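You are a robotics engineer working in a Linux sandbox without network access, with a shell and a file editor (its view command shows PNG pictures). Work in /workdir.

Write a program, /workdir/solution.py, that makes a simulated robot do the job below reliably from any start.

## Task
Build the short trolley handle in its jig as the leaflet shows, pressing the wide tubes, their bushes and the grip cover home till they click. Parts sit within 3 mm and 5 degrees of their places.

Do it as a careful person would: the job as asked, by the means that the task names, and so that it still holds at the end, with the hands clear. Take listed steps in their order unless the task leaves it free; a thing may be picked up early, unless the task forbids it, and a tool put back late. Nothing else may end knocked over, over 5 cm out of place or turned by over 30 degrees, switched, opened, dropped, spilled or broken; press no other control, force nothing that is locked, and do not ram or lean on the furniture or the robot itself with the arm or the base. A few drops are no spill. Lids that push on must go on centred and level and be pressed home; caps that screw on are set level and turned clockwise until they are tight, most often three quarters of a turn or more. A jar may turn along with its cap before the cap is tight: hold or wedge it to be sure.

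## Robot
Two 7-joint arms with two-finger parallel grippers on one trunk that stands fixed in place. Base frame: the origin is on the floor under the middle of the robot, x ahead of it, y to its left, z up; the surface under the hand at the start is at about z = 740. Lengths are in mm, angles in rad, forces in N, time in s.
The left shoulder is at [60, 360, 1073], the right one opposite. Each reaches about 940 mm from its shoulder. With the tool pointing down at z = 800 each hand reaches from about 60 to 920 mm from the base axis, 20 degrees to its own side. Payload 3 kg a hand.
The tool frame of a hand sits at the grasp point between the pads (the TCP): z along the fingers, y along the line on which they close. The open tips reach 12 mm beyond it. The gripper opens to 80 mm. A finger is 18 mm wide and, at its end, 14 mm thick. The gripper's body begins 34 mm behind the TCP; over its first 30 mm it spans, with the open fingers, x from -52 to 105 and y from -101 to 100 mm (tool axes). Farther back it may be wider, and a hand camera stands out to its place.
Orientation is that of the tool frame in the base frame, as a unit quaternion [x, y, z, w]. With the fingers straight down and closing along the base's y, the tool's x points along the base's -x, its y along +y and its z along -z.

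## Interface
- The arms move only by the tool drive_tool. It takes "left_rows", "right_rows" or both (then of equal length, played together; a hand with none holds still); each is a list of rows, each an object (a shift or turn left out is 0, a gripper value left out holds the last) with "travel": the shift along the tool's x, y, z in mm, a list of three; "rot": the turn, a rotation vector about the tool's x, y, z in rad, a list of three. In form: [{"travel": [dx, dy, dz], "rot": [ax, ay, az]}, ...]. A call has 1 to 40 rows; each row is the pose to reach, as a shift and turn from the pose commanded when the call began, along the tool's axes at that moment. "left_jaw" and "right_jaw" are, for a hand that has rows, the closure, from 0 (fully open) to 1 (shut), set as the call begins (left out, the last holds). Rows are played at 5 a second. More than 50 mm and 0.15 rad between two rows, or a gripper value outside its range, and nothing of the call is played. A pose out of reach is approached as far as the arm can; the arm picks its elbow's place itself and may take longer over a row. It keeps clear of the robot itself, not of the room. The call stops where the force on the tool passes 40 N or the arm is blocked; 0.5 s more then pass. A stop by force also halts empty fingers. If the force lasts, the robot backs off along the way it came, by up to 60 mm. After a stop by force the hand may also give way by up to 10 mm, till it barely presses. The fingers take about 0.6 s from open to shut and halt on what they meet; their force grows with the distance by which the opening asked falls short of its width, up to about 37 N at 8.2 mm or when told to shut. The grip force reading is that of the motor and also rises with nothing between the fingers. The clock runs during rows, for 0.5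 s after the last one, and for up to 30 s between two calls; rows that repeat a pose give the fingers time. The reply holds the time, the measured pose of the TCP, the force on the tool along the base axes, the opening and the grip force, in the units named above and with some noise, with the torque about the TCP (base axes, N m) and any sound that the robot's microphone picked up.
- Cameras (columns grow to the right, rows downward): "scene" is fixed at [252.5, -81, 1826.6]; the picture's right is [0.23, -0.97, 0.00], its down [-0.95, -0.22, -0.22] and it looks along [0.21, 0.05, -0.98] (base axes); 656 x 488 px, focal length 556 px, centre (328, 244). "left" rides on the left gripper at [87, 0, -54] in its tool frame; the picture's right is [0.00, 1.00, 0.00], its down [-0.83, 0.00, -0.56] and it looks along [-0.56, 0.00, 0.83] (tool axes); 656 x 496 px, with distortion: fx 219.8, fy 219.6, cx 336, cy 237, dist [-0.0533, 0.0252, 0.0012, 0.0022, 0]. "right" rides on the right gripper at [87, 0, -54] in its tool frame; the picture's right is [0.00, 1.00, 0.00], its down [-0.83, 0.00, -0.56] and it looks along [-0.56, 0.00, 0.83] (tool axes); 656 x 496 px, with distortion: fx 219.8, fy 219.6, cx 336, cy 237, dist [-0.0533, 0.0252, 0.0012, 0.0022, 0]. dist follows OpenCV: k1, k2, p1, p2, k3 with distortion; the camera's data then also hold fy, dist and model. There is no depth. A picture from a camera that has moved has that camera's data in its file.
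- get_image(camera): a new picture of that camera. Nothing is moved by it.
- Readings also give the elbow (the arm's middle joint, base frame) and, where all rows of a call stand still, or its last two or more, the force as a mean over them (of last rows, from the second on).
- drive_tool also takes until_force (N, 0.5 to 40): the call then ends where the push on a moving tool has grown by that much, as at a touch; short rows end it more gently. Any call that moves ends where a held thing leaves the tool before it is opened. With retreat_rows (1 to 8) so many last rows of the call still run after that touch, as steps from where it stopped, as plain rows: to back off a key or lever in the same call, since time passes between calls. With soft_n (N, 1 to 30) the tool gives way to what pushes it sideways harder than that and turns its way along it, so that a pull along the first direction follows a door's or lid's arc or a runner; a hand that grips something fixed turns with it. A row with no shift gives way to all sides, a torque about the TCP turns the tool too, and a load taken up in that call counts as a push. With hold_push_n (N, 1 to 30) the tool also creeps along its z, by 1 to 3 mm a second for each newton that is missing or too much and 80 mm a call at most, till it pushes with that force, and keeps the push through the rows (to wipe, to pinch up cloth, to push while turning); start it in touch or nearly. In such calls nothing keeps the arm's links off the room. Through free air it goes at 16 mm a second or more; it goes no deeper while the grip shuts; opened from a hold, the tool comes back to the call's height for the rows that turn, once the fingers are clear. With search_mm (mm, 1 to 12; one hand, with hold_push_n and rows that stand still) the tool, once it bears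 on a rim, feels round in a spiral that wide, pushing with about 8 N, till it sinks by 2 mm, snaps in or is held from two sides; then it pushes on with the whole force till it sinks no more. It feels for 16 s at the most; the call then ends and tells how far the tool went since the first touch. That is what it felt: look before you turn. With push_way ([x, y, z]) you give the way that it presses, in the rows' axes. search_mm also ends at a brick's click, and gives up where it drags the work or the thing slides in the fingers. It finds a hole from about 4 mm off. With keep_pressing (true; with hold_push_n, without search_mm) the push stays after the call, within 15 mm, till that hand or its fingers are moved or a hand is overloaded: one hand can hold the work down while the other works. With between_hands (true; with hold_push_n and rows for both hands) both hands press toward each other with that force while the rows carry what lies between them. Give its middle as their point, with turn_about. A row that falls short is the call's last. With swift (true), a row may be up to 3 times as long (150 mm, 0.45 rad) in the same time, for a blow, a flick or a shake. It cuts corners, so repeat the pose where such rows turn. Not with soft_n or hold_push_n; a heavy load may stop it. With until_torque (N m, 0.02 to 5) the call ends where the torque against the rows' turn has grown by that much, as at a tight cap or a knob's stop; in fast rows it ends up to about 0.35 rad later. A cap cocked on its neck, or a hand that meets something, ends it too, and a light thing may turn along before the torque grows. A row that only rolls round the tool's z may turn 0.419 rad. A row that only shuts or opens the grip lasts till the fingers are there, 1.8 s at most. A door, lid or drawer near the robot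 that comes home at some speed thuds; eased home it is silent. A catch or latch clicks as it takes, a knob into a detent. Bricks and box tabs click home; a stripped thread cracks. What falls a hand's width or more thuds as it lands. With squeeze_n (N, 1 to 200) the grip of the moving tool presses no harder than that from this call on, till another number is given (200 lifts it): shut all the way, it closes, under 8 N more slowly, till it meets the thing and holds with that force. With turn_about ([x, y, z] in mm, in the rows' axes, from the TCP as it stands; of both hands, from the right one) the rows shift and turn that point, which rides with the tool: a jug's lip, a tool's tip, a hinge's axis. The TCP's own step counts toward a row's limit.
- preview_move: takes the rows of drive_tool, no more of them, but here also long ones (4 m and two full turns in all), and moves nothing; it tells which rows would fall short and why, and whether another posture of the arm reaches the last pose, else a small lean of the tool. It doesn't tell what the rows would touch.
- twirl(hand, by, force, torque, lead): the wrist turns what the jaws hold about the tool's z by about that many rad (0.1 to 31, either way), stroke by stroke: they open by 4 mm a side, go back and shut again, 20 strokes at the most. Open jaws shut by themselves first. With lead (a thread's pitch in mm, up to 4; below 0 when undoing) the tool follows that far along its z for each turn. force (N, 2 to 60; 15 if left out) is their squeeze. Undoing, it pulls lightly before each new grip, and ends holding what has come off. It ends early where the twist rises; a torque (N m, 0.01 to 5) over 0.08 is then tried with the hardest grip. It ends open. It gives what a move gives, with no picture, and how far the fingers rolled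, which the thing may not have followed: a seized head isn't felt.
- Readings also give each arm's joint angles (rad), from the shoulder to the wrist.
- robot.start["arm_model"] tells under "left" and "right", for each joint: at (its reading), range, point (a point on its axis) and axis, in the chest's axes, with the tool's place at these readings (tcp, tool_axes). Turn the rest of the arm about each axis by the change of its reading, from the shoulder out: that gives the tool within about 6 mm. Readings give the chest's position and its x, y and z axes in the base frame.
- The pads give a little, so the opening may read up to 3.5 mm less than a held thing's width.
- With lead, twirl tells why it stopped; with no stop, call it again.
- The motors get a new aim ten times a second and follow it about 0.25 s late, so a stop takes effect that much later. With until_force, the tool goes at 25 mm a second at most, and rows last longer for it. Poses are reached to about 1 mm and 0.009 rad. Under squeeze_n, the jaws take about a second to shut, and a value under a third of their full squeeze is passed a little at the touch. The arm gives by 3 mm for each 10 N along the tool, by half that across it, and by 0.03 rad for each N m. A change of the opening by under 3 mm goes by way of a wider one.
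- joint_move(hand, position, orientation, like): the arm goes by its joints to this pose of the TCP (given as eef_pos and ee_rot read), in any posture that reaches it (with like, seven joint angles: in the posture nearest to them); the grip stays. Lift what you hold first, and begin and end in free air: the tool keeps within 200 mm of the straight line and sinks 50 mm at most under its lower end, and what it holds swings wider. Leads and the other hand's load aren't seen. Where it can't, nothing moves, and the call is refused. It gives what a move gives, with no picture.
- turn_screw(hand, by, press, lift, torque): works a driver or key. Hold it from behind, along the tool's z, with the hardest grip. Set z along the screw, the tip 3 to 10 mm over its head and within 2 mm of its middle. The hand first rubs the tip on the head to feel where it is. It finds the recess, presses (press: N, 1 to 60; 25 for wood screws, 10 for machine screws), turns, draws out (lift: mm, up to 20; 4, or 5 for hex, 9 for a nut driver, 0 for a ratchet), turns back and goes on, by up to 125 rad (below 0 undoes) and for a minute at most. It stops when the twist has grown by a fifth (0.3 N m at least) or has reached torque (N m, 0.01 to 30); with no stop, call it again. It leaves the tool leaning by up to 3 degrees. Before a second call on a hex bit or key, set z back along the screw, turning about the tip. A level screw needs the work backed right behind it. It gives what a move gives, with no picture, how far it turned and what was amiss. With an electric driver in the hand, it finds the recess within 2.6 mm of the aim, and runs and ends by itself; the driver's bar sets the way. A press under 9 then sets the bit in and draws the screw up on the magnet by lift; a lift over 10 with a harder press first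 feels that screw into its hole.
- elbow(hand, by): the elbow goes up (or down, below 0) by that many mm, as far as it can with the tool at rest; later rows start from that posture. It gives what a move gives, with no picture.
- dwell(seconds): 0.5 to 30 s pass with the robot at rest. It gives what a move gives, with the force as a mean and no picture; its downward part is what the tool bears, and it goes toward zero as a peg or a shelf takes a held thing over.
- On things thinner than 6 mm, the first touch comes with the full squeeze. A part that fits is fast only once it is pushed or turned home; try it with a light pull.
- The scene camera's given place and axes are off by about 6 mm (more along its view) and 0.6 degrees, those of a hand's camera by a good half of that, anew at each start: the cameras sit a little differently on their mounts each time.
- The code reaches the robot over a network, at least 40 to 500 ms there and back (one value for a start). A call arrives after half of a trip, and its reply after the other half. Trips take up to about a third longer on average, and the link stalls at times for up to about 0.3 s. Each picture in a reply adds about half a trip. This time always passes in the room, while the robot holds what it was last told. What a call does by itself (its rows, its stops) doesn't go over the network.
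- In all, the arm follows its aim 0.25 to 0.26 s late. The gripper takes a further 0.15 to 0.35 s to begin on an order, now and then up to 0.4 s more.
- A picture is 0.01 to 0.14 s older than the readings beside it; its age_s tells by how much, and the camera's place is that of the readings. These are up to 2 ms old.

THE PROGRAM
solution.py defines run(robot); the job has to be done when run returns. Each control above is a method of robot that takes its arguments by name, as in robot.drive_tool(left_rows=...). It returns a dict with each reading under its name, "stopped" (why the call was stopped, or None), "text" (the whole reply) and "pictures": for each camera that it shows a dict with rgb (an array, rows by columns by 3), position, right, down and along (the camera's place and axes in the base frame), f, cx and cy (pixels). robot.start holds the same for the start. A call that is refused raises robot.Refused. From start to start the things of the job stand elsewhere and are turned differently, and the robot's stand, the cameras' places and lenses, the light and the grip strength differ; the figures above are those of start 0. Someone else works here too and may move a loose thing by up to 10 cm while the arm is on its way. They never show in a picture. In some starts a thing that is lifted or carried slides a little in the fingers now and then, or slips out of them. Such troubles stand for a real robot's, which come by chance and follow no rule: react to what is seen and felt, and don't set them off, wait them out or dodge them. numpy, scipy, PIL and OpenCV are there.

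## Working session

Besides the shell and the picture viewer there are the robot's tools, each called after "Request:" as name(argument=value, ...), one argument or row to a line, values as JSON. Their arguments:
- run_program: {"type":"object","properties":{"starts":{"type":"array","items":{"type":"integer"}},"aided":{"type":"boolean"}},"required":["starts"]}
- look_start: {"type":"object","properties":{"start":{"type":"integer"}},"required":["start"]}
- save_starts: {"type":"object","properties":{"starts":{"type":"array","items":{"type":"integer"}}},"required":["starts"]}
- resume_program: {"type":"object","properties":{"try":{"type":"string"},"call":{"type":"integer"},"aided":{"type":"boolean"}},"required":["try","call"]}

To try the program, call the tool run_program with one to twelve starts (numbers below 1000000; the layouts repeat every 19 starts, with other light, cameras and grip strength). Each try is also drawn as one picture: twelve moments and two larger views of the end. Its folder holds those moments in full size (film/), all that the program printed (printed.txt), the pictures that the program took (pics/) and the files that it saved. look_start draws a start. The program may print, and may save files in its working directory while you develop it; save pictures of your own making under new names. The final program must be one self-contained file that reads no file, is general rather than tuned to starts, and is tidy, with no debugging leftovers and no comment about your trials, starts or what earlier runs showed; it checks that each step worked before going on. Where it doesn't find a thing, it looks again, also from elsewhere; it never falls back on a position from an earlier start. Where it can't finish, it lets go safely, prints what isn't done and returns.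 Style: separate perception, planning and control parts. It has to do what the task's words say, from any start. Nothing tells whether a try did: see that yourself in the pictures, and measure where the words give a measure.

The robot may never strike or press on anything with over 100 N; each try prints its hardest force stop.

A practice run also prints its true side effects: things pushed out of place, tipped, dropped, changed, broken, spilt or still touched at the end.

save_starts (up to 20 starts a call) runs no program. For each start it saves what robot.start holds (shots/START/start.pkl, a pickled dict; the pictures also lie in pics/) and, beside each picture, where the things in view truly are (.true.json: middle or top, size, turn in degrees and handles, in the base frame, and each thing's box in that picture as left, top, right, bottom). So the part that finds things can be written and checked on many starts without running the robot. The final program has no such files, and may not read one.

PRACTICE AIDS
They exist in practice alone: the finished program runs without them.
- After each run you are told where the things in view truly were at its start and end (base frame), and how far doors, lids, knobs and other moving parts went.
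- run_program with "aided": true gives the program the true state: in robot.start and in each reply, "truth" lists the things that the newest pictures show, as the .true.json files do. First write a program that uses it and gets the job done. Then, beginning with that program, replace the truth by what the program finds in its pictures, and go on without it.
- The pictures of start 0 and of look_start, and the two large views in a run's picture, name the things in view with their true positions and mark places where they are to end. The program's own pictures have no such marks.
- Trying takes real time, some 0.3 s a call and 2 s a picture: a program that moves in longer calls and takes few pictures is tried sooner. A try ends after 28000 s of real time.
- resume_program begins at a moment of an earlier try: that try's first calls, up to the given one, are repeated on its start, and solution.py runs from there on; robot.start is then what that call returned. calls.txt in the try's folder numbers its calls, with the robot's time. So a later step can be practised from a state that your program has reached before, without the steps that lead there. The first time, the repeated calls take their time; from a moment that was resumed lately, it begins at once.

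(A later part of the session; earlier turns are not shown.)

```bash
cd /workdir; cat src/50_plan.py
```

```text
# ======================================================================
# Planning: room, ways, viewpoints and grasps
# ======================================================================

# The shut hand: blocks, the spacing of points on them, their way on opening, side margin's number, margin below.
HAND = [*(([Block((18, 14), (-5.5, 12), at=(0, 7 * side))], 4, side, 0, 1) for side in BOTH),
        *(([Block((22, 17), (-34, -5), at=(0, 18.5 * side))], 6, side, 1, 2) for side in BOTH),
        ([Block((40, 206), (-115, -34), 10), Block((25, 34), (-88, -45), at=(-40, 0))], 10, 0, 3, 4),
        ([Block((50, 190), (-160, -115), 20), cylinder(90, (-160, -108))], 14, 0, 3, 5),
        ([Block((34, 28), (-86, -48), at=(95, 0)), Block((60, 16), (-104, -68), at=(52, 0))], 14, 0, 5, 10)]
HULL = np.array([[*point, *rest] for blocks, step, *rest in HAND for block in blocks for point in block.skin(step)])
PADS = HULL[(HULL[:, 4] == 0) & (HULL[:, 2] > 11.9)]
CORNERS = HULL[ConvexHull(HULL[:, :3]).vertices]


class Terrain:
    """The height of everything on the table, spread sideways by each of a few margins."""

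    CELL, LOW, SIZE = 2.0, np.array([150.0, -800.0]), np.array([540, 860])
    MARGINS = (0, 2, 4, 6, 8, 12, 16, 20, 24, 30)
    TIGHTNESS = (np.inf, 3.0, 1.5, 0.5, 0.2)

    def __init__(self, world, *but, floor=TABLE):
        points = np.vstack([world.clutter, *(thing.skin(1.8) for thing in world.things(*but))])
        points[:, 2] += min(floor - TABLE, 40)
        tops = [np.full(self.SIZE, floor, np.float32)]
        np.maximum.at(tops[0], self.cells(points), points[:, 2].astype(np.float32))
        for more in np.diff(self.MARGINS):
            width = 2 * int(more / self.CELL) + 1
            tops.append(cv2.dilate(tops[-1], cv2.getStructuringElement(cv2.MORPH_ELLIPSE, (width, width))))
        self.tops = np.array(tops)

    def cells(self, points):
        cells = np.clip((points[..., :2] - self.LOW) / self.CELL, 0, self.SIZE - 1).astype(int)
        return cells[..., 0], cells[..., 1]

    def depth(self, points, margin):
        """How far the deepest of the points lies under the tops, for each set of points."""
        return (self.tops[(np.minimum(margin, len(self.tops) - 1), *self.cells(points))] - points[..., 2]).max(-1)

    def room(self, places, height):
        """How far the places lie from anything that stands higher than that over the table."""
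        low = (self.tops[2] < TABLE + height).astype(np.uint8)
        return cv2.distanceTransform(low, cv2.DIST_L2, 5)[self.cells(places)] * self.CELL

    @staticmethod
    def hull_at(tools, openings, hull):
        spread = np.multiply.outer(np.broadcast_to(openings, len(tools)) / 2, hull[:, 3])
        return carry(tools, hull[:, :3]) + spread[..., None] * tools[:, None, :3, 1] - hull[:, 5:] * Z

    def hand_depth(self, tools, openings, margin=0, hull=HULL):
        return self.depth(self.hull_at(tools, openings, hull), hull[:, 4].astype(int) + margin)

    def tightness(self, tools, openings):
        """A cost for how near the hand comes to anything; infinite where it touches."""
        points, costs = self.hull_at(tools, openings, HULL), np.zeros(len(tools))
        for margin, cost in enumerate(self.TIGHTNESS):
            free = np.flatnonzero(costs == 0)
            costs[free[self.depth(points[free], HULL[:, 4].astype(int) + margin) > 0]] = cost
        return costs


def lift_needed(hand, terrain, tools):
    """By how much each pose must rise for hand, arm and load to travel well clear of everything."""
    depths = [terrain.hand_depth(tools, hand.opening, 5),
              terrain.depth(hand.arm.underside(hand.arm.postures(tools)[0]), 9),
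              *(terrain.depth(carry(tools @ inverse(hand.grasp), held.shape.skin(8)), 5) for held in hand.held())]
    return np.max(depths, 0) + HEADROOM


def clear_over(hand, terrain, tool):
    return shift(z=max(lift_needed(hand, terrain, tool[None])[0], 0)) @ tool


def route(hand, terrain, goal):
    """The corners of a clear way that ends at the goal, or as near above it as is clear."""
    start, goal = clear_over(hand, terrain, hand.aim), clear_over(hand, terrain, goal)
    way = hand.arm.between(start, goal, np.linspace(0, 1, 3 * len(hand.arm.line(start, goal, 40))))
    lifts = lift_needed(hand, terrain, way)
    height = np.max(way[:, 2, 3] + lifts, where=lifts > 1, initial=0)
    corners = [hand.aim, at_height(start, max(height, start[2, 3])), at_height(goal, max(height, goal[2, 3])), goal]
    return [b for a, b in zip(corners, corners[1:]) if np.abs(a - b).max() > 1e-6] or [goal]


def strain(hand, terrain, tools, openings, lift=0.0):
    """A cost for each pose of this hand; infinite where it touches, or can't reach it or rise from it."""
    arm, costs = hand.arm, np.full(len(tools), np.inf)
    near = np.flatnonzero(arm.within_reach(tools))
    costs[near] = terrain.tightness(tools[near], np.broadcast_to(openings, len(tools))[near])
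    for rise in {0.0, lift}:
        free = np.flatnonzero(np.isfinite(costs))
        if len(free):
            postures, reached = arm.postures(shift(z=rise) @ tools[free])
            spare = np.minimum(postures - arm.limits[0], arm.limits[1] - postures).min(1)
            reached &= terrain.depth(arm.underside(postures), 8) < -5
            costs[free] += np.where(reached, 2 * np.maximum(0.4 - spare, 0), np.inf)
    for failed in hand.failures:
        costs += AWKWARD * np.exp(-np.sum(((tools - failed) / [0.25, 0.25, 0.25, 20]) ** 2, (1, 2)))
    return costs + awkwardness(arm, tools)


def awkwardness(arm, tools):
    lean = np.arccos(np.clip(-tools[:, 2, 2], -1, 1))
    across = np.maximum(-arm.outward * tools[:, 1, 3], 0)
    return 1.5 * lean ** 2 + 0.05 * arm.wrist_turn(tools) ** 2 + (across / 300) ** 2


def outlooks(hand, terrain, target, distance, count, taken=()):
    """Clear tool poses from which the camera sees the target, as unlike each other as may be."""
    tools, ranges = [], []
    for yaw, pitch, aside, more in lattice(np.arange(0, 360, 30) * DEG, np.array([-15, 0, 18]) * DEG,
                                           (-0.5, 0, 0.5), (0, 50, 120)):
        tool = aimed((0, 0, 0), yaw, pitch)
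        ray = np.array([aside, -0.3, 1])
        tools.append(shift(*target - carry(tool @ hand.mount, ray / length(ray) * (distance + more))) @ tool)
        ranges.append(more)
    tools, ranges = np.array(tools), np.array(ranges)
    costs = strain(hand, terrain, tools, hand.opening) + ranges / 50
    usable = np.isfinite(costs) & (terrain.hand_depth(tools, hand.opening, 5) < -HEADROOM) & (tools[:, 0, 3] > 330)
    tools, costs = tools[usable], costs[usable]

    def aspect(poses):
        sight = (poses @ hand.mount)[:, :3, 3] - target
        return np.c_[sight / length(sight)[:, None], 0.4 * poses[:, :2, 1]]

    chosen = []
    for _ in range(min(count, len(tools))):
        others = np.array([*taken, *chosen] or [hand.tool])
        unlike = length(aspect(tools)[:, None] - aspect(others)).min(1)
        worth = np.minimum(unlike, 0.75) if len(taken) + len(chosen) else -unlike
        chosen.append(tools[np.argmax(worth - 0.25 * costs)])
    chosen.sort(key=hand.arm.wrist_turn)
    turns = [abs(hand.arm.wrist_turn(tool) - hand.arm.wrist_turn(hand.tool)) for tool in chosen]
    return chosen[::-1] if chosen and turns[-1] < turns[0] else chosen


PITCHES = np.array([0, 6, -6, 13, -13, 24, -24, 35, -35, 45, -45]) * DEG
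PAD = lattice(np.linspace(-8, 8, 9), [0], np.linspace(-4.5, 11, 8))
PAD_BORDER = lattice(np.linspace(-11, 11, 7), [0], np.linspace(-7.5, 13, 7))


@dataclass
class Grasps:
    """Tool poses in a part's frame, with the part's width between the pads and a cost for each."""

    poses: np.ndarray
    widths: np.ndarray
    costs: np.ndarray


def pinch(shape, poses, axis):
    """Centres poses that close along an axis of the shape. Gives them, the widths, and where the pads bear."""
    border, rest = carry(poses, PAD_BORDER), np.arange(3) != axis
    met = np.array([np.all(np.abs(border - b.centre)[..., rest] <= b.half[rest], -1).any(1) for b in shape.blocks]).T
    faces = [side * np.max(np.where(met, [side * b.centre[axis] + b.half[axis] for b in shape.blocks], -99), 1)
             for side in BOTH]
    poses[:, axis, 3] = np.mean(faces, 0)
    pad, bearing = carry(poses, PAD), []
    for side, face in zip(BOTH, faces):
        pad[..., axis] = (face - 0.3 * side)[:, None]
        bearing.append(shape.holds(pad.reshape(-1, 3)).reshape(pad.shape[:2]) >= 0)
    return poses, faces[0] - faces[1], bearing[0] & bearing[1]


def grasps_of(thing):
    """The ways of taking the thing from above between flat or round sides."""
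    shape, found = thing.shape, []
    upright = shape.round and abs(thing.pose[2, 2]) > 0.9
    spins = np.arange(0, 180, 22.5) * DEG if upright else [shape.round * np.arctan2(*thing.pose[2, 1::-1])]
    for spin, axis in itertools.product(spins, [1] if shape.round else range(3)):
        part = thing.pose @ turn(Z * spin)
        if abs(part[2, axis]) > 0.6 or shape.size[axis] > FULL_OPENING - 20:
            continue
        steps = np.clip(shape.size / 20, 1.5, 9)
        counts = np.where((np.arange(3) == axis) | (np.arange(3) == 0) & upright, 0, (shape.size / 2 + 8) // steps)
        spots = carry(part, shape.centre + steps * lattice(*(np.arange(-n, n + 1) for n in counts)))
        closing = part[:3, axis]
        down = (closing[2] * closing - Z) / length(closing[:2])
        turns = np.array([np.transpose([np.cross(side * closing, down), side * closing, down]) @ turn(Y * pitch)[:3, :3]
                          for side in BOTH for pitch in PITCHES])
        turns = np.repeat(turns, len(spots), 0)
        tools = stack(turns, np.resize(spots, (len(turns), 3)) - turns @ PAD.mean(0))
        sunk = TABLE + TIP_GAP - Terrain.hull_at(tools, shape.size[axis] + SLACKS[-1], PADS)[..., 2].min(1)
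        tools[:, :3, 3] += np.maximum(sunk, 0)[:, None] * down / down[2]
        poses, widths, bearing = pinch(shape, inverse(part) @ tools[sunk < 2.5], axis)
        found.append((turn(Z * spin) @ poses, widths, bearing))
    if not found:
        return Grasps(np.zeros((0, 4, 4)), np.zeros(0), np.zeros(0))
    poses, widths, bearing = map(np.concatenate, zip(*found))
    area = bearing.sum(1)
    off_middle = np.abs(bearing @ PAD[:, 0]) / np.maximum(area, 1)
    overhang = length((poses[:, :3, 3] - shape.balance) * [1, 1, 0.15])
    costs = 3 * (1 - area / max(area.max(initial=0), 1)) + off_middle / 3 + overhang / 15
    firm = area > 0.3 * area.max(initial=0)
    return Grasps(poses[firm], widths[firm], costs[firm])


def ways_out(world, part, tools):
    """The poses through which the tools take the part away: up a little, then out from under the bezel."""
    skin, lifted = part.skin(5), shift(z=24) @ tools
    if not any(np.all(np.abs(carry(inverse(roof.pose), skin) + 55 * Z) < (98, 22, 55), 1).any()
               for roof in world.built if roof.shape is BEZEL):
        return [lifted]
    aside = carry(inverse(world.frame), tools[:, :3, 3])[:, 1]
    reach = length((tools[:, None, :3, 3] - part.skin(200))[..., :2]).max(1)
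    more = np.outer(np.sign(aside) * (reach + 30) - aside, world.frame[:3, 1])
    return [lifted, stack(lifted[:, :3, :3], lifted[:, :3, 3] + more)]


@dataclass
class Plan:
    """A part's way from where it lies to where it is let go."""

    hand: object
    thing: Thing
    grasp: np.ndarray       # the tool's pose in the part's frame
    width: float
    opening: float
    goal: np.ndarray        # the part's pose when it is let go
    cost: float
    step: Step = None       # the step that it completes, if the goal is the part's seat
    relay: object = None    # how the other hand takes the part, if the goal is in the air
    rough: bool = False     # the pads meet corners of the part, which may turn between them
    shove: bool = False     # the shut fingers push the part along instead of holding it


def cost_of(plan):
    return plan.cost if plan else 30.0


class Planner:
    """Chooses a hand, a grasp and a goal for one part. Given `holder`, that hand has it already."""

    def __init__(self, world, hands, thing, holder=None):
        self.world, self.thing, self.holder = world, thing, holder
        self.hands = [holder] if holder else hands
        self.after = Terrain(world, thing)
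        self.before = self.after if holder else Terrain(world)
        self.grasps = (Grasps(holder.grasp[None], np.array([holder.opening]), np.zeros(1)) if holder
                       else grasps_of(thing))
        self.picks = thing.pose @ self.grasps.poses
        self.usable = np.flatnonzero(
            bool(holder) | (self.before.hand_depth(self.picks, self.grasps.widths + SLACKS[-1], 0, PADS) < 0))
        self.takings = {hand: np.full((len(self.picks), len(SLACKS)), np.nan) for hand in self.hands}

    def taking(self, hand, grasps):
        """The cost of taking the part with each of these grasps and each slack of the fingers."""
        costs = self.takings[hand]
        new = np.unique(grasps[np.isnan(costs[grasps, 0])])
        for k, slack in enumerate(SLACKS if len(new) else ()):
            costs[new, k] = 0 if self.holder else k * 0.3 + strain(
                hand, self.before, self.picks[new], self.grasps.widths[new] + slack, 130)
        for tools in ways_out(self.world, self.thing, self.picks[new])[1:]:
            costs[new] += strain(hand, self.after, tools, self.grasps.widths[new])[:, None] / 2
        return costs[grasps]

    def shortlist(self, hand):
        """The cheapest way of each kind in which this hand can take the part, as plans without a goal."""
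        costs = np.vstack([self.taking(hand, some) + self.grasps.costs[some, None]
                           for some in np.array_split(self.usable, len(self.usable) // 300 + 1)])
        kinds, plans = [0.4, 0.4, 0.4, self.thing.shape.size.max() / 11], {}
        for k in np.argsort(costs.min(1))[:np.isfinite(costs.min(1)).sum()]:
            grasp, width = self.grasps.poses[self.usable[k]], self.grasps.widths[self.usable[k]]
            plan = Plan(hand, self.thing, grasp, width, width + SLACKS[costs[k].argmin()], None, costs[k].min())
            plans.setdefault(tuple(np.rint(grasp / kinds).flat), plan)
        return list(plans.values())

    def choose(self, grasps, goals, costs, step=None):
        """The cheapest plan among pairs of a grasp's number and a goal, or None."""
        ends = shift(z=2 * bool(self.holder)) @ goals @ self.grasps.poses[grasps]
        openings = self.grasps.widths[grasps] + SLACKS[-1]
        options = np.flatnonzero(ends[:, 2, 2] < -np.cos(MOST_LEAN))
        options = np.concatenate([some[self.after.hand_depth(ends[some], openings[some], 0, PADS) < 0]
                                  for some in np.array_split(options, len(options) // 5000 + 1)])
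        best, lift = None, step.entry + 2 * HEADROOM if step else 80
        for hand in self.hands:
            near = options[hand.arm.within_reach(ends[options]) & hand.arm.within_reach(self.picks[grasps[options]])]
< truncated lines 280-282 >
...rasps] + costs
            least = own[near] + awkwardness(hand.arm, ends[near])
            least += 0 if self.holder else awkwardness(hand.arm, self.picks[grasps[near]])
            order = np.argsort(least)
            for batch in np.array_split(order, len(order) // 200 + 1):
                if best and least[batch[0]] > best.cost - 0.3:
                    break
                some = near[batch]
                some = some[np.isfinite(self.taking(hand, grasps[some]).min(1))]
                if not len(some):
                    continue
                taking = self.taking(hand, grasps[some])
                total = own[some] + taking.min(1) + strain(hand, self.after, ends[some], openings[some], lift)
                k, option = total.argmin(), some[total.argmin()]
                if total[k] < (best.cost if best else np.inf):
                    width = self.grasps.widths[grasps[option]]
                    best = Plan(hand, self.thing, self.grasps.poses[grasps[option]], width,
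                                width + SLACKS[taking[k].argmin()], goals[option], total[k], step)
        return best

    def to_seat(self, step):
        """A plan that takes the part straight to its seat."""
        shape, seat = self.thing.shape, self.world.frame @ step.seat
        spins = np.array([0, 30, -30, 90] if shape.round else [0]) * DEG
        ways = [(rise, spin, S) for rise in np.unique(np.linspace(0, step.drop, 5))
                for spin in spins for S in shape.symmetries]
        goals = np.array([shift(z=rise) @ seat @ turn(Z * spin) @ S for rise, spin, S in ways])
        costs = np.array([rise / (step.drop + 1) + 0.5 * abs(spin) for rise, spin, _ in ways])
        grasps, chosen = lattice(self.usable, np.arange(len(ways))).T
        goals = goals[chosen]
        if shape.round:
            closing = self.grasps.poses[grasps, :3, 1]
            back = Rotation.from_rotvec(np.outer(np.arctan2(closing[:, 0], closing[:, 1]), Z)).as_matrix()
            goals = goals @ stack(back, 0 * closing)
        return self.choose(grasps, goals, costs[chosen], step)

    def free_spots(self):
        """Places on the table with much room round them, easy to reach and not far from the part."""
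        final = Terrain(self.world.supposing(len(STEPS), self.world.loose), self.thing)
        places = Terrain.LOW + Terrain.CELL * lattice(*(np.arange(0, count, 4) for count in Terrain.SIZE))
        room = np.minimum(self.after.room(places, 1), self.world.inland(places) - 30)
        reach = np.min([np.abs(length(places - hand.arm.shoulder[:2]) - 560) for hand in self.hands], 0)
        worth = (np.minimum(room, self.thing.shape.radius + 50) + 0.6 * np.minimum(final.room(places, 50), 140)
                 - np.maximum(reach - 110, 0) - 0.08 * length(places - self.thing.centre[:2]))
        spots = []
        for _ in range(4):
            spots.append(places[worth.argmax()])
            worth[length(places - spots[-1]) < 90] = -np.inf
        return spots

    def to_table(self, rest):
        """A plan that sets the part down on a free place, so that it comes to lie in this rest."""
        shape, size = self.thing.shape, np.abs(rest[:3, :3]) @ self.thing.shape.size
        tilt = 0.45 * np.arctan2(size[:2].min(), size[2])
        pitches = np.array([aimed((0, 0, 0), 0, pitch) for pitch in np.union1d(PITCHES, np.arange(-50, 51, 5) * DEG)])
        grasps, chosen = lattice(self.usable, np.arange(len(pitches))).T
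        parts = pitches[chosen] @ np.linalg.inv(self.grasps.poses)[grasps]
        if shape.round:
            off = np.abs(np.arcsin(np.minimum(np.abs(parts[:, 2, 2]), 1)) - np.arcsin(min(abs(rest[2, 2]), 1)))
        else:
            ups = np.array([(rest @ S)[2, :3] for S in shape.symmetries])
            off = np.arccos(np.clip((parts[:, 2, :3] @ ups.T).max(1), -1, 1))
        grasps, parts, off = grasps[off < tilt], parts[off < tilt], off[off < tilt]
        parts[:, :2, 3] -= carry(parts, [shape.centre])[:, 0, :2]
        parts[:, 2, 3] += TABLE - carry(parts, shape.corners)[..., 2].min(1)
        order = np.argsort(self.grasps.costs[grasps] + 20 * off)
        lowest = Terrain.hull_at(parts @ self.grasps.poses[grasps], self.grasps.widths[grasps], CORNERS)[..., 2].min(1)
        order = order[lowest[order] > TABLE][:1500]
        takings = np.min([self.taking(hand, grasps[order]).min(1) for hand in self.hands], 0)
        total = takings + self.grasps.costs[grasps[order]] + 20 * off[order]
        order = order[np.argsort(total)[:min(np.isfinite(total).sum(), 40)]]
        if not len(order):
            return None
        places = [(rank, shift(*spot) @ turn(Z * yaw)) for rank, spot in enumerate(self.free_spots())
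                  for yaw in np.arange(0, 360, 30) * DEG]
        goals = np.concatenate([place @ parts[order] for _, place in places])
        costs = np.concatenate([20 * off[order] + 0.3 * rank for rank, _ in places])
        clear = self.after.depth(carry(goals, shape.skin(12)), 6) < 0.5
        return self.choose(np.tile(grasps[order], len(places))[clear], goals[clear], costs[clear])


def fouls(others, openings, other_openings, hull, margin):
    """For poses of another hand in this one's frame: whether it is in the way of this one's coming or going."""
    points, hit = Terrain.hull_at(others, other_openings, hull * [1, 1, 1, 1, 1, 0]), np.zeros(len(others), bool)
    for blocks, _, side, more, _ in HAND:
        for block in blocks:
            x, y, z = np.moveaxis(points - block.centre, -1, 0)
            wide, deep, high = block.half + margin + 2 * more
            hit |= np.any((np.abs(x) < wide) & (np.abs(y - side * openings[:, None] / 2) < deep) & (z < high), 1)
    return hit


def pairings(gives, takes):
    """Pairs of grasps that two hands can have at once, cheap ones first: cost, both plans, the taker's grasp."""
    shape = gives[0].thing.shape
    ways = np.array([turn(Z * spin) @ S for spin in (0, np.pi / 2)[:1 + shape.round] for S in shape.symmetries])
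    i, j, way = lattice(*(np.arange(len(some)) for some in (gives, takes, ways))).T
    (given, give_openings, give_costs), (taken, take_openings, take_costs) = (
        [np.array(column)[k] for column in zip(*((plan.grasp, plan.opening, plan.cost) for plan in plans))]
        for plans, k in ((gives, i), (takes, j)))
    taken, costs = ways[way] @ taken, give_costs + take_costs
    relative = np.linalg.inv(given) @ taken

    def apart(some, hull, margin):
        some = some[~fouls(relative[some], give_openings[some], take_openings[some], hull, margin)]
        return some[~fouls(np.linalg.inv(relative[some]), take_openings[some], give_openings[some], hull, margin)]

    order, found = np.argsort(costs), []
    order = order[relative[order, 2, 2] < 0.2]
    for batch in np.array_split(order, len(order) // 1000 + 1):
        clear = apart(apart(batch, HULL[::12], 3)[:60], HULL, 3)
        for margin in (8, 20):
            costs[np.setdiff1d(clear, apart(clear, HULL, margin))] += 1.5
        found += list(clear[np.argsort(costs[clear])[:4]])
        if len(found) > 40:
            break
    return [(costs[k], gives[i[k]], takes[j[k]], taken[k]) for k in sorted(found, key=lambda k: costs[k])]


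def meeting(terrain, ahead, giver, relative):
    """The giver's best pose, about so far ahead, for meeting the other hand `relative` to it, and the cost."""
    facing = pose(Rotation.align_vectors([-giver.arm.outward * Y], [Z - relative[:3, 2]])[0].as_matrix())
    options = lattice((ahead - 60, ahead + 30), (-0.4, 0, 0.4), (-0.4, 0, 0.4), np.arange(0, 360, 30) * DEG)
    tools = np.array([shift(x, 0, MEETING_HEIGHT) @ turn([tilt, 0, yaw]) @ turn(Y * roll) @ facing
                      for x, yaw, tilt, roll in options])
    costs = sum(strain(hand, terrain, tools @ own @ shift(z=-back), 40)
                for hand, own in ((giver, np.eye(4)), (giver.other, relative)) for back in (0, STAND_OFF))
    return tools[costs.argmin()], 0.15 * costs.min()


def plan_handover(world, hands, planner):
    """A plan in which one hand holds the part out to the other, which can take it to its seat; or None."""
    step, part, plans = STEPS[len(world.built)], planner.thing, []
    seated = Thing(part.shape, shift(z=step.drop) @ world.seated(step).pose)
    others = [other for other in world.loose if other is not part]
    there = Planner(world.supposing(len(world.built), [seated, *others]), hands, seated)
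    for giver in planner.hands:
        gives, takes = planner.shortlist(giver), there.shortlist(giver.other)
        for cost, give, take, grasp in pairings(gives, takes)[:8] if gives and takes else ():
            tool, more = meeting(planner.after, world.jig.centre[0], giver, inverse(give.grasp) @ grasp)
            relay = replace(take, grasp=grasp)
            plans.append(replace(give, goal=tool @ inverse(give.grasp), cost=cost + more, relay=relay))
    return min((plan for plan in plans if np.isfinite(plan.cost)), key=cost_of, default=None)


def onward_cost(world, hands, plan, done):
    """What it would cost to take the part to its seat from where the plan sets it down."""
    moved = Thing(plan.thing.shape, plan.goal)
    then = world.supposing(done, [moved, *(other for other in world.loose if other is not plan.thing)])
    return 3 - 2 * moved.uprightness + cost_of(Planner(then, hands, moved).to_seat(STEPS[done]))


def plan_part(world, hands, part, holder=None):
    """The next move for the part whose turn it is: to its seat, or first to where it is better to take."""
    done, planner = len(world.built), Planner(world, hands, part, holder)
    plans = [planner.to_seat(STEPS[done])]
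    if cost_of(plans[0]) > AWKWARD:
        for detour in filter(None, map(planner.to_table, part.shape.rests)):
            detour.cost += onward_cost(world, hands, detour, done)
            plans.append(detour)
    if min(map(cost_of, plans)) > 2.5 * AWKWARD:
        plans.append(plan_handover(world, hands, planner))
    if not holder and min(map(cost_of, plans)) > 4 * AWKWARD:
        plans.append(plan_rough(world, hands, part) or plan_shove(world, hands, part))
    log('options', *[p and round(p.cost, 1) for p in plans])  # DEV
    return min(filter(None, plans), key=cost_of, default=None)


def plan_aside(world, hands, part, holder=None):
    """A move that sets the part down on a free place, if it can the way up that it is now; or None."""
    up = part.pose[2, :3]
    rests = sorted(part.shape.rests, key=lambda T: -max((T @ S)[2, :3] @ up for S in part.shape.symmetries))
    return next(filter(None, map(Planner(world, hands, part, holder).to_table, [*rests, part.pose])), None)


def plan_rough(world, hands, part):
    """A move to a free place for a part that lies askew, planned for a box round it; or None."""
    lengthwise = part.pose[:3, part.shape.size.argmax()]
    across = turn(Z * np.arctan2(lengthwise[1], lengthwise[0]))[:3, 1]
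    frame = pose(np.transpose([lengthwise, across, np.cross(lengthwise, across)]), part.centre)
    low, high = np.quantile(carry(inverse(frame), part.skin(5)), (0, 1), 0)
    size = high - low
    box = Thing(Shape(part.shape.name, part.shape.colour, [Block(size, (0, size[2]))], reversible=True),
                frame @ shift(*(low + high)[:2] / 2, low[2]))
    others = [other for other in world.loose if other is not part]
    plan = plan_aside(world.supposing(len(world.built), [box, *others]), hands, box)
    into = inverse(box.pose) @ part.pose
    return plan and replace(plan, thing=part, grasp=inverse(into) @ plan.grasp, goal=plan.goal @ into,
                            cost=plan.cost + 2 * AWKWARD, rough=True)


def strokes(world, terrain, part):
    """For each heading, the shift along the table that gives the part the most room, and the room gained."""
    ways = np.array([turn(Z * heading)[:3, 0] for heading in np.arange(0, 360, 10) * DEG])
    shifts = ways[:, None] * np.arange(0, 121, 8)[:, None]
    moved = part.skin(4) + shifts[:, :, None]
    buried = np.mean(terrain.tops[(0, *terrain.cells(moved))] > moved[..., 2] + 2, -1)
    free = np.logical_and.accumulate((buried < buried[:, :1] + 0.03) & (world.inland(moved).min(-1) > 50), 1)
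    room = np.mean(np.minimum(terrain.room(moved, 50), 140) + 2 * np.minimum(terrain.room(moved, 1), 30), -1)
    gains = np.where(free, room - room[:, :1] - 0.1 * length(shifts), 0)
    return [(some[gain.argmax()], gain.max()) for some, gain in zip(shifts, gains) if gain.max() > 5]


def pushers(part, way):
    """Tool poses with the shut fingers right behind the part, in line with its balance point."""
    skin, balance = part.skin(4), carry(part.pose, part.shape.balance)
    lane = skin[np.abs((skin - balance) @ np.cross(Z, way)) < 8]
    rear = lane[lane @ way < np.min(lane @ way) + 4]
    x, y, _ = balance + way * (np.min((rear - balance) @ way) - 20)
    heights = np.maximum(np.linspace(rear[:, 2].min() - 2, rear[:, 2].max() - 4, 4), TABLE + 1.5)
    return np.array([aimed((x, y, z + 9 * abs(np.sin(pitch))), np.arctan2(way[1], way[0]) + yaw, pitch) @ shift(z=-12)
                     for z, yaw, pitch in lattice(np.unique(heights), np.arange(0, 360, 30) * DEG, PITCHES)])


def plan_shove(world, hands, part):
    """A stroke of the shut fingers that pushes the part out to where there is more room; or None."""
    before, after, plans = Terrain(world), Terrain(world, part), []
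    for stroke, gain in strokes(world, after, part):
        tools = pushers(part, stroke / length(stroke))
        for share in np.linspace(0, 1, 12):
            tools = tools[after.hand_depth(shift(*share * stroke) @ tools, 0) < 0]
        for hand in hands if len(tools) else ():
            costs = strain(hand, before, tools, 0, 130) + strain(hand, after, shift(*stroke) @ tools, 0)
            costs += 5 * AWKWARD + (tools[:, 2, 3] - part.centre[2] - gain) / 10
            plans.append(Plan(hand, part, inverse(part.pose) @ tools[costs.argmin()], 0, 0, shift(*stroke) @ part.pose,
                              costs.min(), shove=True))
    return min((plan for plan in plans if np.isfinite(plan.cost)), key=cost_of, default=None)


def plan_rescue(world, hands, part):
    """A move away from the jig for a part that the handle would wall in before its turn, or None."""
    turns = {step.shape: k for k, step in enumerate(STEPS)}
    done, (x, y, _) = turns[part.shape], np.abs(carry(inverse(world.frame), part.centre))
    if np.hypot(max(x - 95, 0), y) > 150 or done == len(world.built):
        return None
    then = world.supposing(done, [other for other in world.loose if other is part or turns[other.shape] > done])
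    later = cost_of(Planner(then, hands, part).to_seat(STEPS[done]))
    if later < AWKWARD:
        return None
    plan = plan_aside(world, hands, part)
    log('rescue', part, later, cost_of(plan))  # DEV
    return plan if plan and plan.cost + onward_cost(then, hands, plan, done) < later else None
```

```bash
cd /workdir; cat src/40_arm.py; cat dev/lib.py; cat dev/mkres.py
```

```text
# ======================================================================
# Planning: the arms
# ======================================================================

DOWN = pose(np.diag([-1.0, 1, -1]))
USUAL_RANGE = [-9, -9, -9, 0.48, -2.2, 0.05, -9], [9, 9, 9, 9, 2.2, 9, 9]      # elbow and wrist never straight


def aimed(position, yaw, pitch=0.0):
    """A tool pose with the fingers down, or swung by `pitch` toward the heading `yaw`."""
    return shift(*position) @ turn(Z * yaw) @ turn(-Y * pitch) @ DOWN


def lean_of(tool):
    """The rotation vector that swings the fingers from straight down to where they point."""
    axis = np.cross(-Z, tool[..., :3, 2])
    return axis * (np.arctan2(length(axis), -tool[..., 2, 2]) / (length(axis) + 1e-12))[..., None]


class Arm:
    """The joints of one arm."""

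    def __init__(self, start, side):
        model = start["arm_model"][side]
        chest = pose(np.transpose(start["chest axes"]), start["chest position"])
        axes = np.array(model["axis"]) @ chest[:3, :3].T
        self.axes, self.pivots = axes / length(axes)[:, None], carry(chest, model["point"])
        self.rest, self.limits = np.array(model["at"]), np.clip(np.transpose(model["range"]), *USUAL_RANGE)
        self.rest_tool = chest @ pose(np.transpose(model["tool_axes"]), model["tcp"])
        self.shoulder = self.pivots[0]
        self.outward = np.sign(self.shoulder[1])
        rest_yaw = np.arctan2(-self.rest_tool[1, 0], -self.rest_tool[0, 0])
        self.easy_yaw = wrap(rest_yaw - self.bearing(self.rest_tool)
                             + self.axes[6, 2] * (self.limits[:, 6].mean() - self.rest[6]))

    def bearing(self, tool):
        return np.arctan2(tool[..., 1, 3] - self.shoulder[1], tool[..., 0, 3] - self.shoulder[0])

    def wrist_turn(self, tool):
        """About how far the last joint is from the middle of its range."""
        heading = Rotation.from_rotvec(-lean_of(tool)).apply(-tool[..., :3, 0])
        return wrap(np.arctan2(heading[..., 1], heading[..., 0]) - self.bearing(tool) - self.easy_yaw)

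    def within_reach(self, tools):
        """A quick test that lets through all poses that can be reached, and a few more."""
        return length(tools[:, :3, 3] - 207 * tools[:, :3, 2] - self.shoulder) < 815

    def links(self, postures):
        """How each link is displaced from the posture of the arm's model, for many postures."""
        moves = np.tile(np.eye(4), (len(postures), 7, 1, 1))
        turns = Rotation.from_rotvec(((postures - self.rest)[..., None] * self.axes).reshape(-1, 3))
        moves[..., :3, :3] = turns.as_matrix().reshape(-1, 7, 3, 3)
        moves[..., :3, 3] = self.pivots - np.einsum("njab,jb->nja", moves[..., :3, :3], self.pivots)
        for k in range(1, 7):
            moves[:, k] = moves[:, k - 1] @ moves[:, k]
        return moves

    def postures(self, tools):
        """Joint angles, with the elbow up, for many tool poses, and which of these are in reach."""
        tools = np.asarray(tools)
        q = np.tile(self.rest, (len(tools), 1))
        q[:, 0] += self.axes[0, 2] * (self.bearing(tools) - self.bearing(self.rest_tool))
        q[:, 6] = self.limits[:, 6].mean() + self.axes[6, 2] * self.wrist_turn(tools)
        low, high = self.limits[0] + JOINT_MARGIN, self.limits[1] - JOINT_MARGIN
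        for _ in range(24):
            q = np.clip(q, low, high)
            links = self.links(q)
            reached = links[:, 6] @ self.rest_tool
            axes = np.einsum("njab,jb->nja", links[..., :3, :3], self.axes)
            pivots = np.einsum("njab,jb->nja", links[..., :3, :3], self.pivots) + links[..., :3, 3]
            miss = np.c_[(tools - reached)[:, :3, 3] / 300,
                         Rotation.from_matrix(tools[:, :3, :3] @ reached[:, :3, :3].swapaxes(1, 2)).as_rotvec()]
            slopes = np.concatenate([np.cross(axes, reached[:, None, :3, 3] - pivots) / 300, axes], 2)
            for _ in range(2):
                normal = slopes.swapaxes(1, 2) @ slopes + 2e-4 * np.eye(6)
                step = (slopes @ np.linalg.solve(normal, miss[..., None]))[..., 0]
                slopes = slopes * ~((q <= low) & (step < 0) | (q >= high) & (step > 0))[..., None]
            if np.abs(step).max() < 1e-3:
                break
            q = q + step * np.minimum(1, 0.35 / (np.abs(step).max(1, keepdims=True) + 1e-9))
        return q, length(miss) < 0.004

    def underside(self, postures):
        """Points on the lower side of the wrist and the forearm, for many postures."""
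        links = self.links(postures)
        elbow, wrist, flange = (carry(links[:, k], self.pivots[k:k + 1]) for k in (3, 5, 6))
        across = 60 * (links[:, None, 5, :3, :3] @ self.axes[5])
        balls = [flange, wrist, wrist + across, wrist - across, *(wrist + (elbow - wrist) * s for s in (0.2, 0.4, 0.6))]
        ways = np.array([-Z, X - Z, -X - Z, Y - Z, -Y - Z])
        return np.hstack([ball + WRIST_RADIUS * ways / length(ways)[:, None] for ball in balls])

    def between(self, start, goal, shares):
        """Tool poses from start to goal: turning the way that the wrist allows, and upright between unlike leans."""
        ends = [np.r_[T[:3, 3], lean_of(T), self.wrist_turn(T) + self.bearing(T) + self.easy_yaw]
                for T in (start, goal)]
        if angle_between(start, goal) < 0.3:
            ends[1][6] = ends[0][6] + wrap(ends[1][6] - ends[0][6])
        stages = ends[0] + np.outer(shares, ends[1] - ends[0])
        stages[:, 3:6] *= 1 - min(length((ends[1] - ends[0])[3:6]), 1) ** 2 * np.sin(np.pi * shares)[:, None]
        return np.array([twist(s) @ turn(Z * s[6]) @ DOWN for s in stages])

    def line(self, start, goal, stride):
        """Rows for a straight move, `stride` mm apart at the most."""
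        coarse = self.between(start, goal, np.linspace(0, 1, 9))
        swing = 8 * max(angle_between(a, b) for a, b in zip(coarse, coarse[1:]))
        count = int(max(length(goal[:3, 3] - start[:3, 3]) / stride, swing / ROW_TURN)) + 1
        return self.between(start, goal, np.arange(1, count + 1) / count)
import glob,pickle,json,sys,time,os
os.environ.setdefault('OMP_NUM_THREADS','1'); os.environ.setdefault('OPENBLAS_NUM_THREADS','1')
from PIL import Image
for f in sorted(glob.glob('/workdir/src/*.py')): exec(compile(open(f).read(),f,'exec'))
np.set_printoptions(precision=2, suppress=True, linewidth=170)
def load_rec(d):
    return pickle.load(open(f'{d}/rec.pkl','rb'))
def with_rgb(d,k,r):
    if isinstance(r,dict) and r.get('pictures'):
        r=dict(r); r['pictures']={c:dict(p,rgb=np.array(Image.open(f'{d}/v_{k:04d}_{c}.png').convert('RGB'))) for c,p in r['pictures'].items()}
    return r
class Dummy: pass
def load_views(d,lo=0,hi=10**9):
    """hands, views (with .call, .truth)"""
    log=load_rec(d); rb=Dummy(); rb.start=log[0][2]
    H={s:Hand(rb,s) for s in('left','right')}; H['left'].other,H['right'].other=H['right'],H['left']
    views=[]
    for k,(name,kw,r) in enumerate(log):
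        if not isinstance(r,dict): continue
        if 'left_eef_pos' in r:
            for h in H.values(): h.read(r)
        if name=='get_image' and kw['camera'] in H and lo<=k<=hi:
            v=View(with_rgb(d,k,r)['pictures'][kw['camera']],H[kw['camera']]); v.call=k; v.truth=r.get('truth') or []; views.append(v)
    return H,views
SHAPES={s.name:s for s in globals().values() if isinstance(s,Shape)}
def true_things(views):
    out=[]
    for v in views:
        for t in v.truth:
            if not any(t['name']==o['name'] and length(np.subtract(t['centre'],o['centre']))<5 for o in out): out.append(t)
    return out
def true_pose(t):
    s=SHAPES[t['name']]
    return shift(t['centre'][0],t['centre'][1],t['foot_top_z'][0])@turn(Z*t['yaw']*DEG)
def overlay(view,bodies,s=3,g=0.6,crop=True,screens=(),pad=40):
    """bodies in base frame"""
    C=inverse(view.camera); bodies=[(sh,C@T) for sh,T in bodies]; screens=[(sh,C@T) for sh,T in screens]
    im=cv2.resize((255*(view.rgb/255.)**g).astype(np.uint8),None,fx=s,fy=s,interpolation=cv2.INTER_CUBIC); allp=[]
    for i,(sh,T) in enumerate(bodies):
        e=Edges(view,sh,T,bodies[:i]+bodies[i+1:]+list(screens))
        if not len(e.points): continue
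        px=(view.pixels(carry(T,e.points))+.5)*s-.5; allp.append(px)
        for u,v in px: cv2.circle(im,(int(round(u*8)),int(round(v*8))),6,(255,0,0),-1,cv2.LINE_AA,3)
    if crop and allp:
        a=np.vstack(allp); lo=np.maximum(a.min(0)-pad,0).astype(int); hi=(a.max(0)+pad).astype(int); im=im[lo[1]:hi[1],lo[0]:hi[0]]
    elif crop: im=im[:20,:20]
    return np.ascontiguousarray(im)
def label(im,t):
    im=np.ascontiguousarray(im); cv2.putText(im,str(t),(3,16),0,.55,(255,255,0),2); return im
def pack(ims,W=1960,out='/workdir/pics/m.png'):
    rows=[[]]
    for im in ims:
        im=im[:,:W]
        if im.ndim==2: im=np.dstack([im]*3)
        if sum(i.shape[1] for i in rows[-1])+im.shape[1]>W: rows.append([])
        rows[-1].append(im.astype(np.uint8))
    R=[]
    for r in rows:
        H=max(i.shape[0] for i in r); R.append(np.hstack([np.pad(i,((0,H-i.shape[0]),(0,0),(0,0))) for i in r]))
    W=max(a.shape[1] for a in R)
    Image.fromarray(np.vstack([np.pad(a,((0,0),(0,W-a.shape[1]),(0,0))) for a in R])).save(out)
exec(open('/workdir/dev/fmt.py').read())
LOG=[]
def log(*a):
    LOG.append(' '.join(map(fmt,a)))
    if os.environ.get('V'): print(LOG[-1])
import re
def run_mounts(d,H):
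    """sets the mounts as the run calibrated them; gives the jig pose"""
    l=[l for l in open(f'{d}/log.txt') if ' cal <' in l][-1]
    a=[np.array(x.split(),float) for x in re.findall(r'\[([-\d\. e]+)\]',l)]
    for h,x in zip(H.values(),a[1:]): h.mount=h.given_mount@twist(x[:6]/[1,1,1,57.3,57.3,57.3])
    return shift(*a[0][:2],TABLE)@turn(Z*float(l.split('yaw')[1].split()[0])*DEG)
def true_scene(d,views):
    tt=true_things(views); things=[Thing(SHAPES[t['name']],true_pose(t)) for t in tt if t['name'] in SHAPES and t['tilt']==0 and t['name']!='leaflet']
    return things+[Thing(JIG,pickle.load(open('/workdir/keep/cal0.pkl','rb'))[int(d.split('start')[1])%19][1])]
def show_mount(h): return untwist(inverse(h.given_mount)@h.mount)*[1,1,1,57.3,57.3,57.3]
def set_mounts(d,H):
    m=eval([l for l in open(f'{d}/log.txt') if ' MOUNTS ' in l][-1].split('MOUNTS')[1])
    for h,T in zip(H.values(),m): h.mount=np.array(T)
def view_at(d,*calls):
    out=[]
    for k in calls:
        H,v=load_views(d,k,k); set_mounts(d,H); out+=v
    return out
load_rec=lru_cache(2)(load_rec)
def cal_calls(d): return [int(l.split()[0]) for l in open(f'{d}/log.txt') if ' cal <' in l]
def first_cal(d):
    H,views=load_views(d,0,cal_calls(d)[0]); W=World()
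    for k in (1,2,3,4):
        if not W.jig: W.find_jig(views[:k])
    W.find_jig(views)
    for reaches in ((24,16,10,6),(12,9,5,2.5,1.5)): calibrate(list(H.values()),views,[W.jig],[],reaches)
    return H,views,W
def parse_frame(l):
    a=np.array(re.search(r'\[(.*?)\]',l)[1].split(),float); return shift(*a)@turn(Z*float(l.split('yaw')[1].split()[0])*DEG)
def confirms(d):
    """(number of parts built, frame before, calls of the views) for each confirmed step"""
    out=[]; looks=[]; fr=None
    for l in open(f'{d}/log.txt'):
        k=l.split()[0] if l.split() else ''
        if ' cal <' in l: fr=at_height(parse_frame(l),TABLE); jig=fr
        elif ' pressed ' in l: looks=[]
        elif '. look' in l: looks.append(int(k))
        elif ' frame T' in l: out.append((len(out)+1,jig,fr,list(looks))); fr=parse_frame(l)
    return out
def load_snap(d,k):
    """world and hands as they were at the last plan up to call k"""
    S=pickle.load(open(f'{d}/snap.pkl','rb')); s=S[max(j for j in S if j<=k)]
    rb=Dummy(); rb.start=load_rec(d)[0][2]; B=Builder(rb); W=B.world
    for key in('fixtures','built','loose','hints'): setattr(W,key,[Thing(SHAPES[n],*r) for n,*r in s[key]])
    W.frame,W.clutter,W.sides,W.jig=s['frame'],s['clutter'],s['sides'],W.fixtures[0]
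    for h,x in zip(B.hands,s['hands']): h.__dict__.update(x); h.load=h.load and SHAPES[h.load]
    return B,W,B.hands
def pic_views(d,n=20):
    """hands and the first n views of a try that left only its pics folder"""
    rb=Dummy(); rb.start=pickle.load(open('/workdir/shots/%s/start.pkl'%d.split('start')[1],'rb'))
    H={s:Hand(rb,s) for s in('left','right')}; H['left'].other,H['right'].other=H['right'],H['left']; views=[]
    for f in [f for f in sorted(glob.glob(d+'/pics/*.png')) if '/000_' not in f][:n]:
        p=dict(json.load(open(f[:-3]+'json')),rgb=np.array(Image.open(f).convert('RGB'))); h=H[f.split('_')[-1][:-4]]
        h.tool=camera_pose(p)@inverse(h.given_mount); views.append(View(p,h)); views[-1].call=int(f.split('/')[-1][:3])
    return H,views
def pic_list(d): return sorted((int(f.split('/')[-1].split('_')[0]),f) for f in glob.glob(d+'/pics/*.png') if '/000_' not in f)
def pics_at(d,H,lo,hi,opening=None):
    views=[]
    for k,f in pic_list(d):
        if lo<=k<=hi:
            p=dict(json.load(open(f[:-3]+'json')),rgb=np.array(Image.open(f).convert('RGB'))); h=H[f.split('_')[-1][:-4]]
            h.tool=camera_pose(p)@inverse(h.given_mount)
            if opening is not None: h.opening=opening
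            views.append(View(p,h)); views[-1].call=k
    return views
def pic_world(d):
    """hands and world after the survey, from the pics of a try without a record (cached)"""
    H,views=pic_views(d,0); cache=f'{d}/world.pkl'; W=World()
    if not os.path.exists(cache):
        H,views=pic_views(d,27); W.find_jig(views[:1]); W.find_jig(views[:19])
        for reaches in ((24,16,10,6),(12,9,5,2.5,1.5)): calibrate(list(H.values()),views[:19],[W.jig],[],reaches)
        W.take_stock(views[:19])
        calibrate(list(H.values()),views,[t for t in W.things() if t.level and not t.shape.round],W.things(),reaches=(4,2.5,1.5,1.5))
        f=lambda ts:[(t.shape.name,t.pose,t.level,t.merit) for t in ts]
        pickle.dump((f(W.fixtures),f(W.loose),W.clutter,W.sides,[h.mount for h in H.values()]),open(cache,'wb'))
    a,b,W.clutter,W.sides,m=pickle.load(open(cache,'rb'))
    W.fixtures,W.loose=([Thing(SHAPES[n],*r) for n,*r in x] for x in (a,b)); W.jig=W.fixtures[0]; W.frame=W.jig.pose
    for h,T in zip(H.values(),m): h.mount=T
    return H,W
"""mkres.py DIR CALL : dev build that goes on from the snapshot taken at that call"""
import sys,pickle,os
d,k=sys.argv[1],int(sys.argv[2]); s=pickle.load(open(f'/workdir/runs/{d}/snap.pkl','rb'))[k]
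open('/tmp/res.py','w').write(f'''
_S = _pickle.loads({pickle.dumps(s)!r})
def _restore(self):
    SH = {{s.name: s for s in globals().values() if isinstance(s, Shape)}}; W = self.world
    for key in ('fixtures', 'built', 'loose', 'hints'): setattr(W, key, [Thing(SH[n], *r) for n, *r in _S[key]])
    W.frame, W.clutter, W.sides, W.jig = _S['frame'], _S['clutter'], _S['sides'], W.fixtures[0]
    for h, x in zip(self.hands, _S['hands']): h.__dict__.update(x); h.load = h.load and SH[h.load]
    log('MOUNTS', [h.mount.round(6).tolist() for h in self.hands])
Builder.survey = _restore
_run2 = run
def run(robot):
    robot.start.setdefault('pictures', {{}})
    for side in ('left', 'right'):
        if side not in robot.start['pictures']: robot.start['pictures'].update(robot.get_image(camera=side)['pictures'])
    _run2(robot)
_advance = Builder.advance
Builder.advance = lambda self, step: None if STEPS.index(step) < len(self.world.built) else _advance(self, step)
''')
os.system('bash /workdir/dev/build.sh /tmp/res.py '+' '.join(sys.argv[3:]))
```

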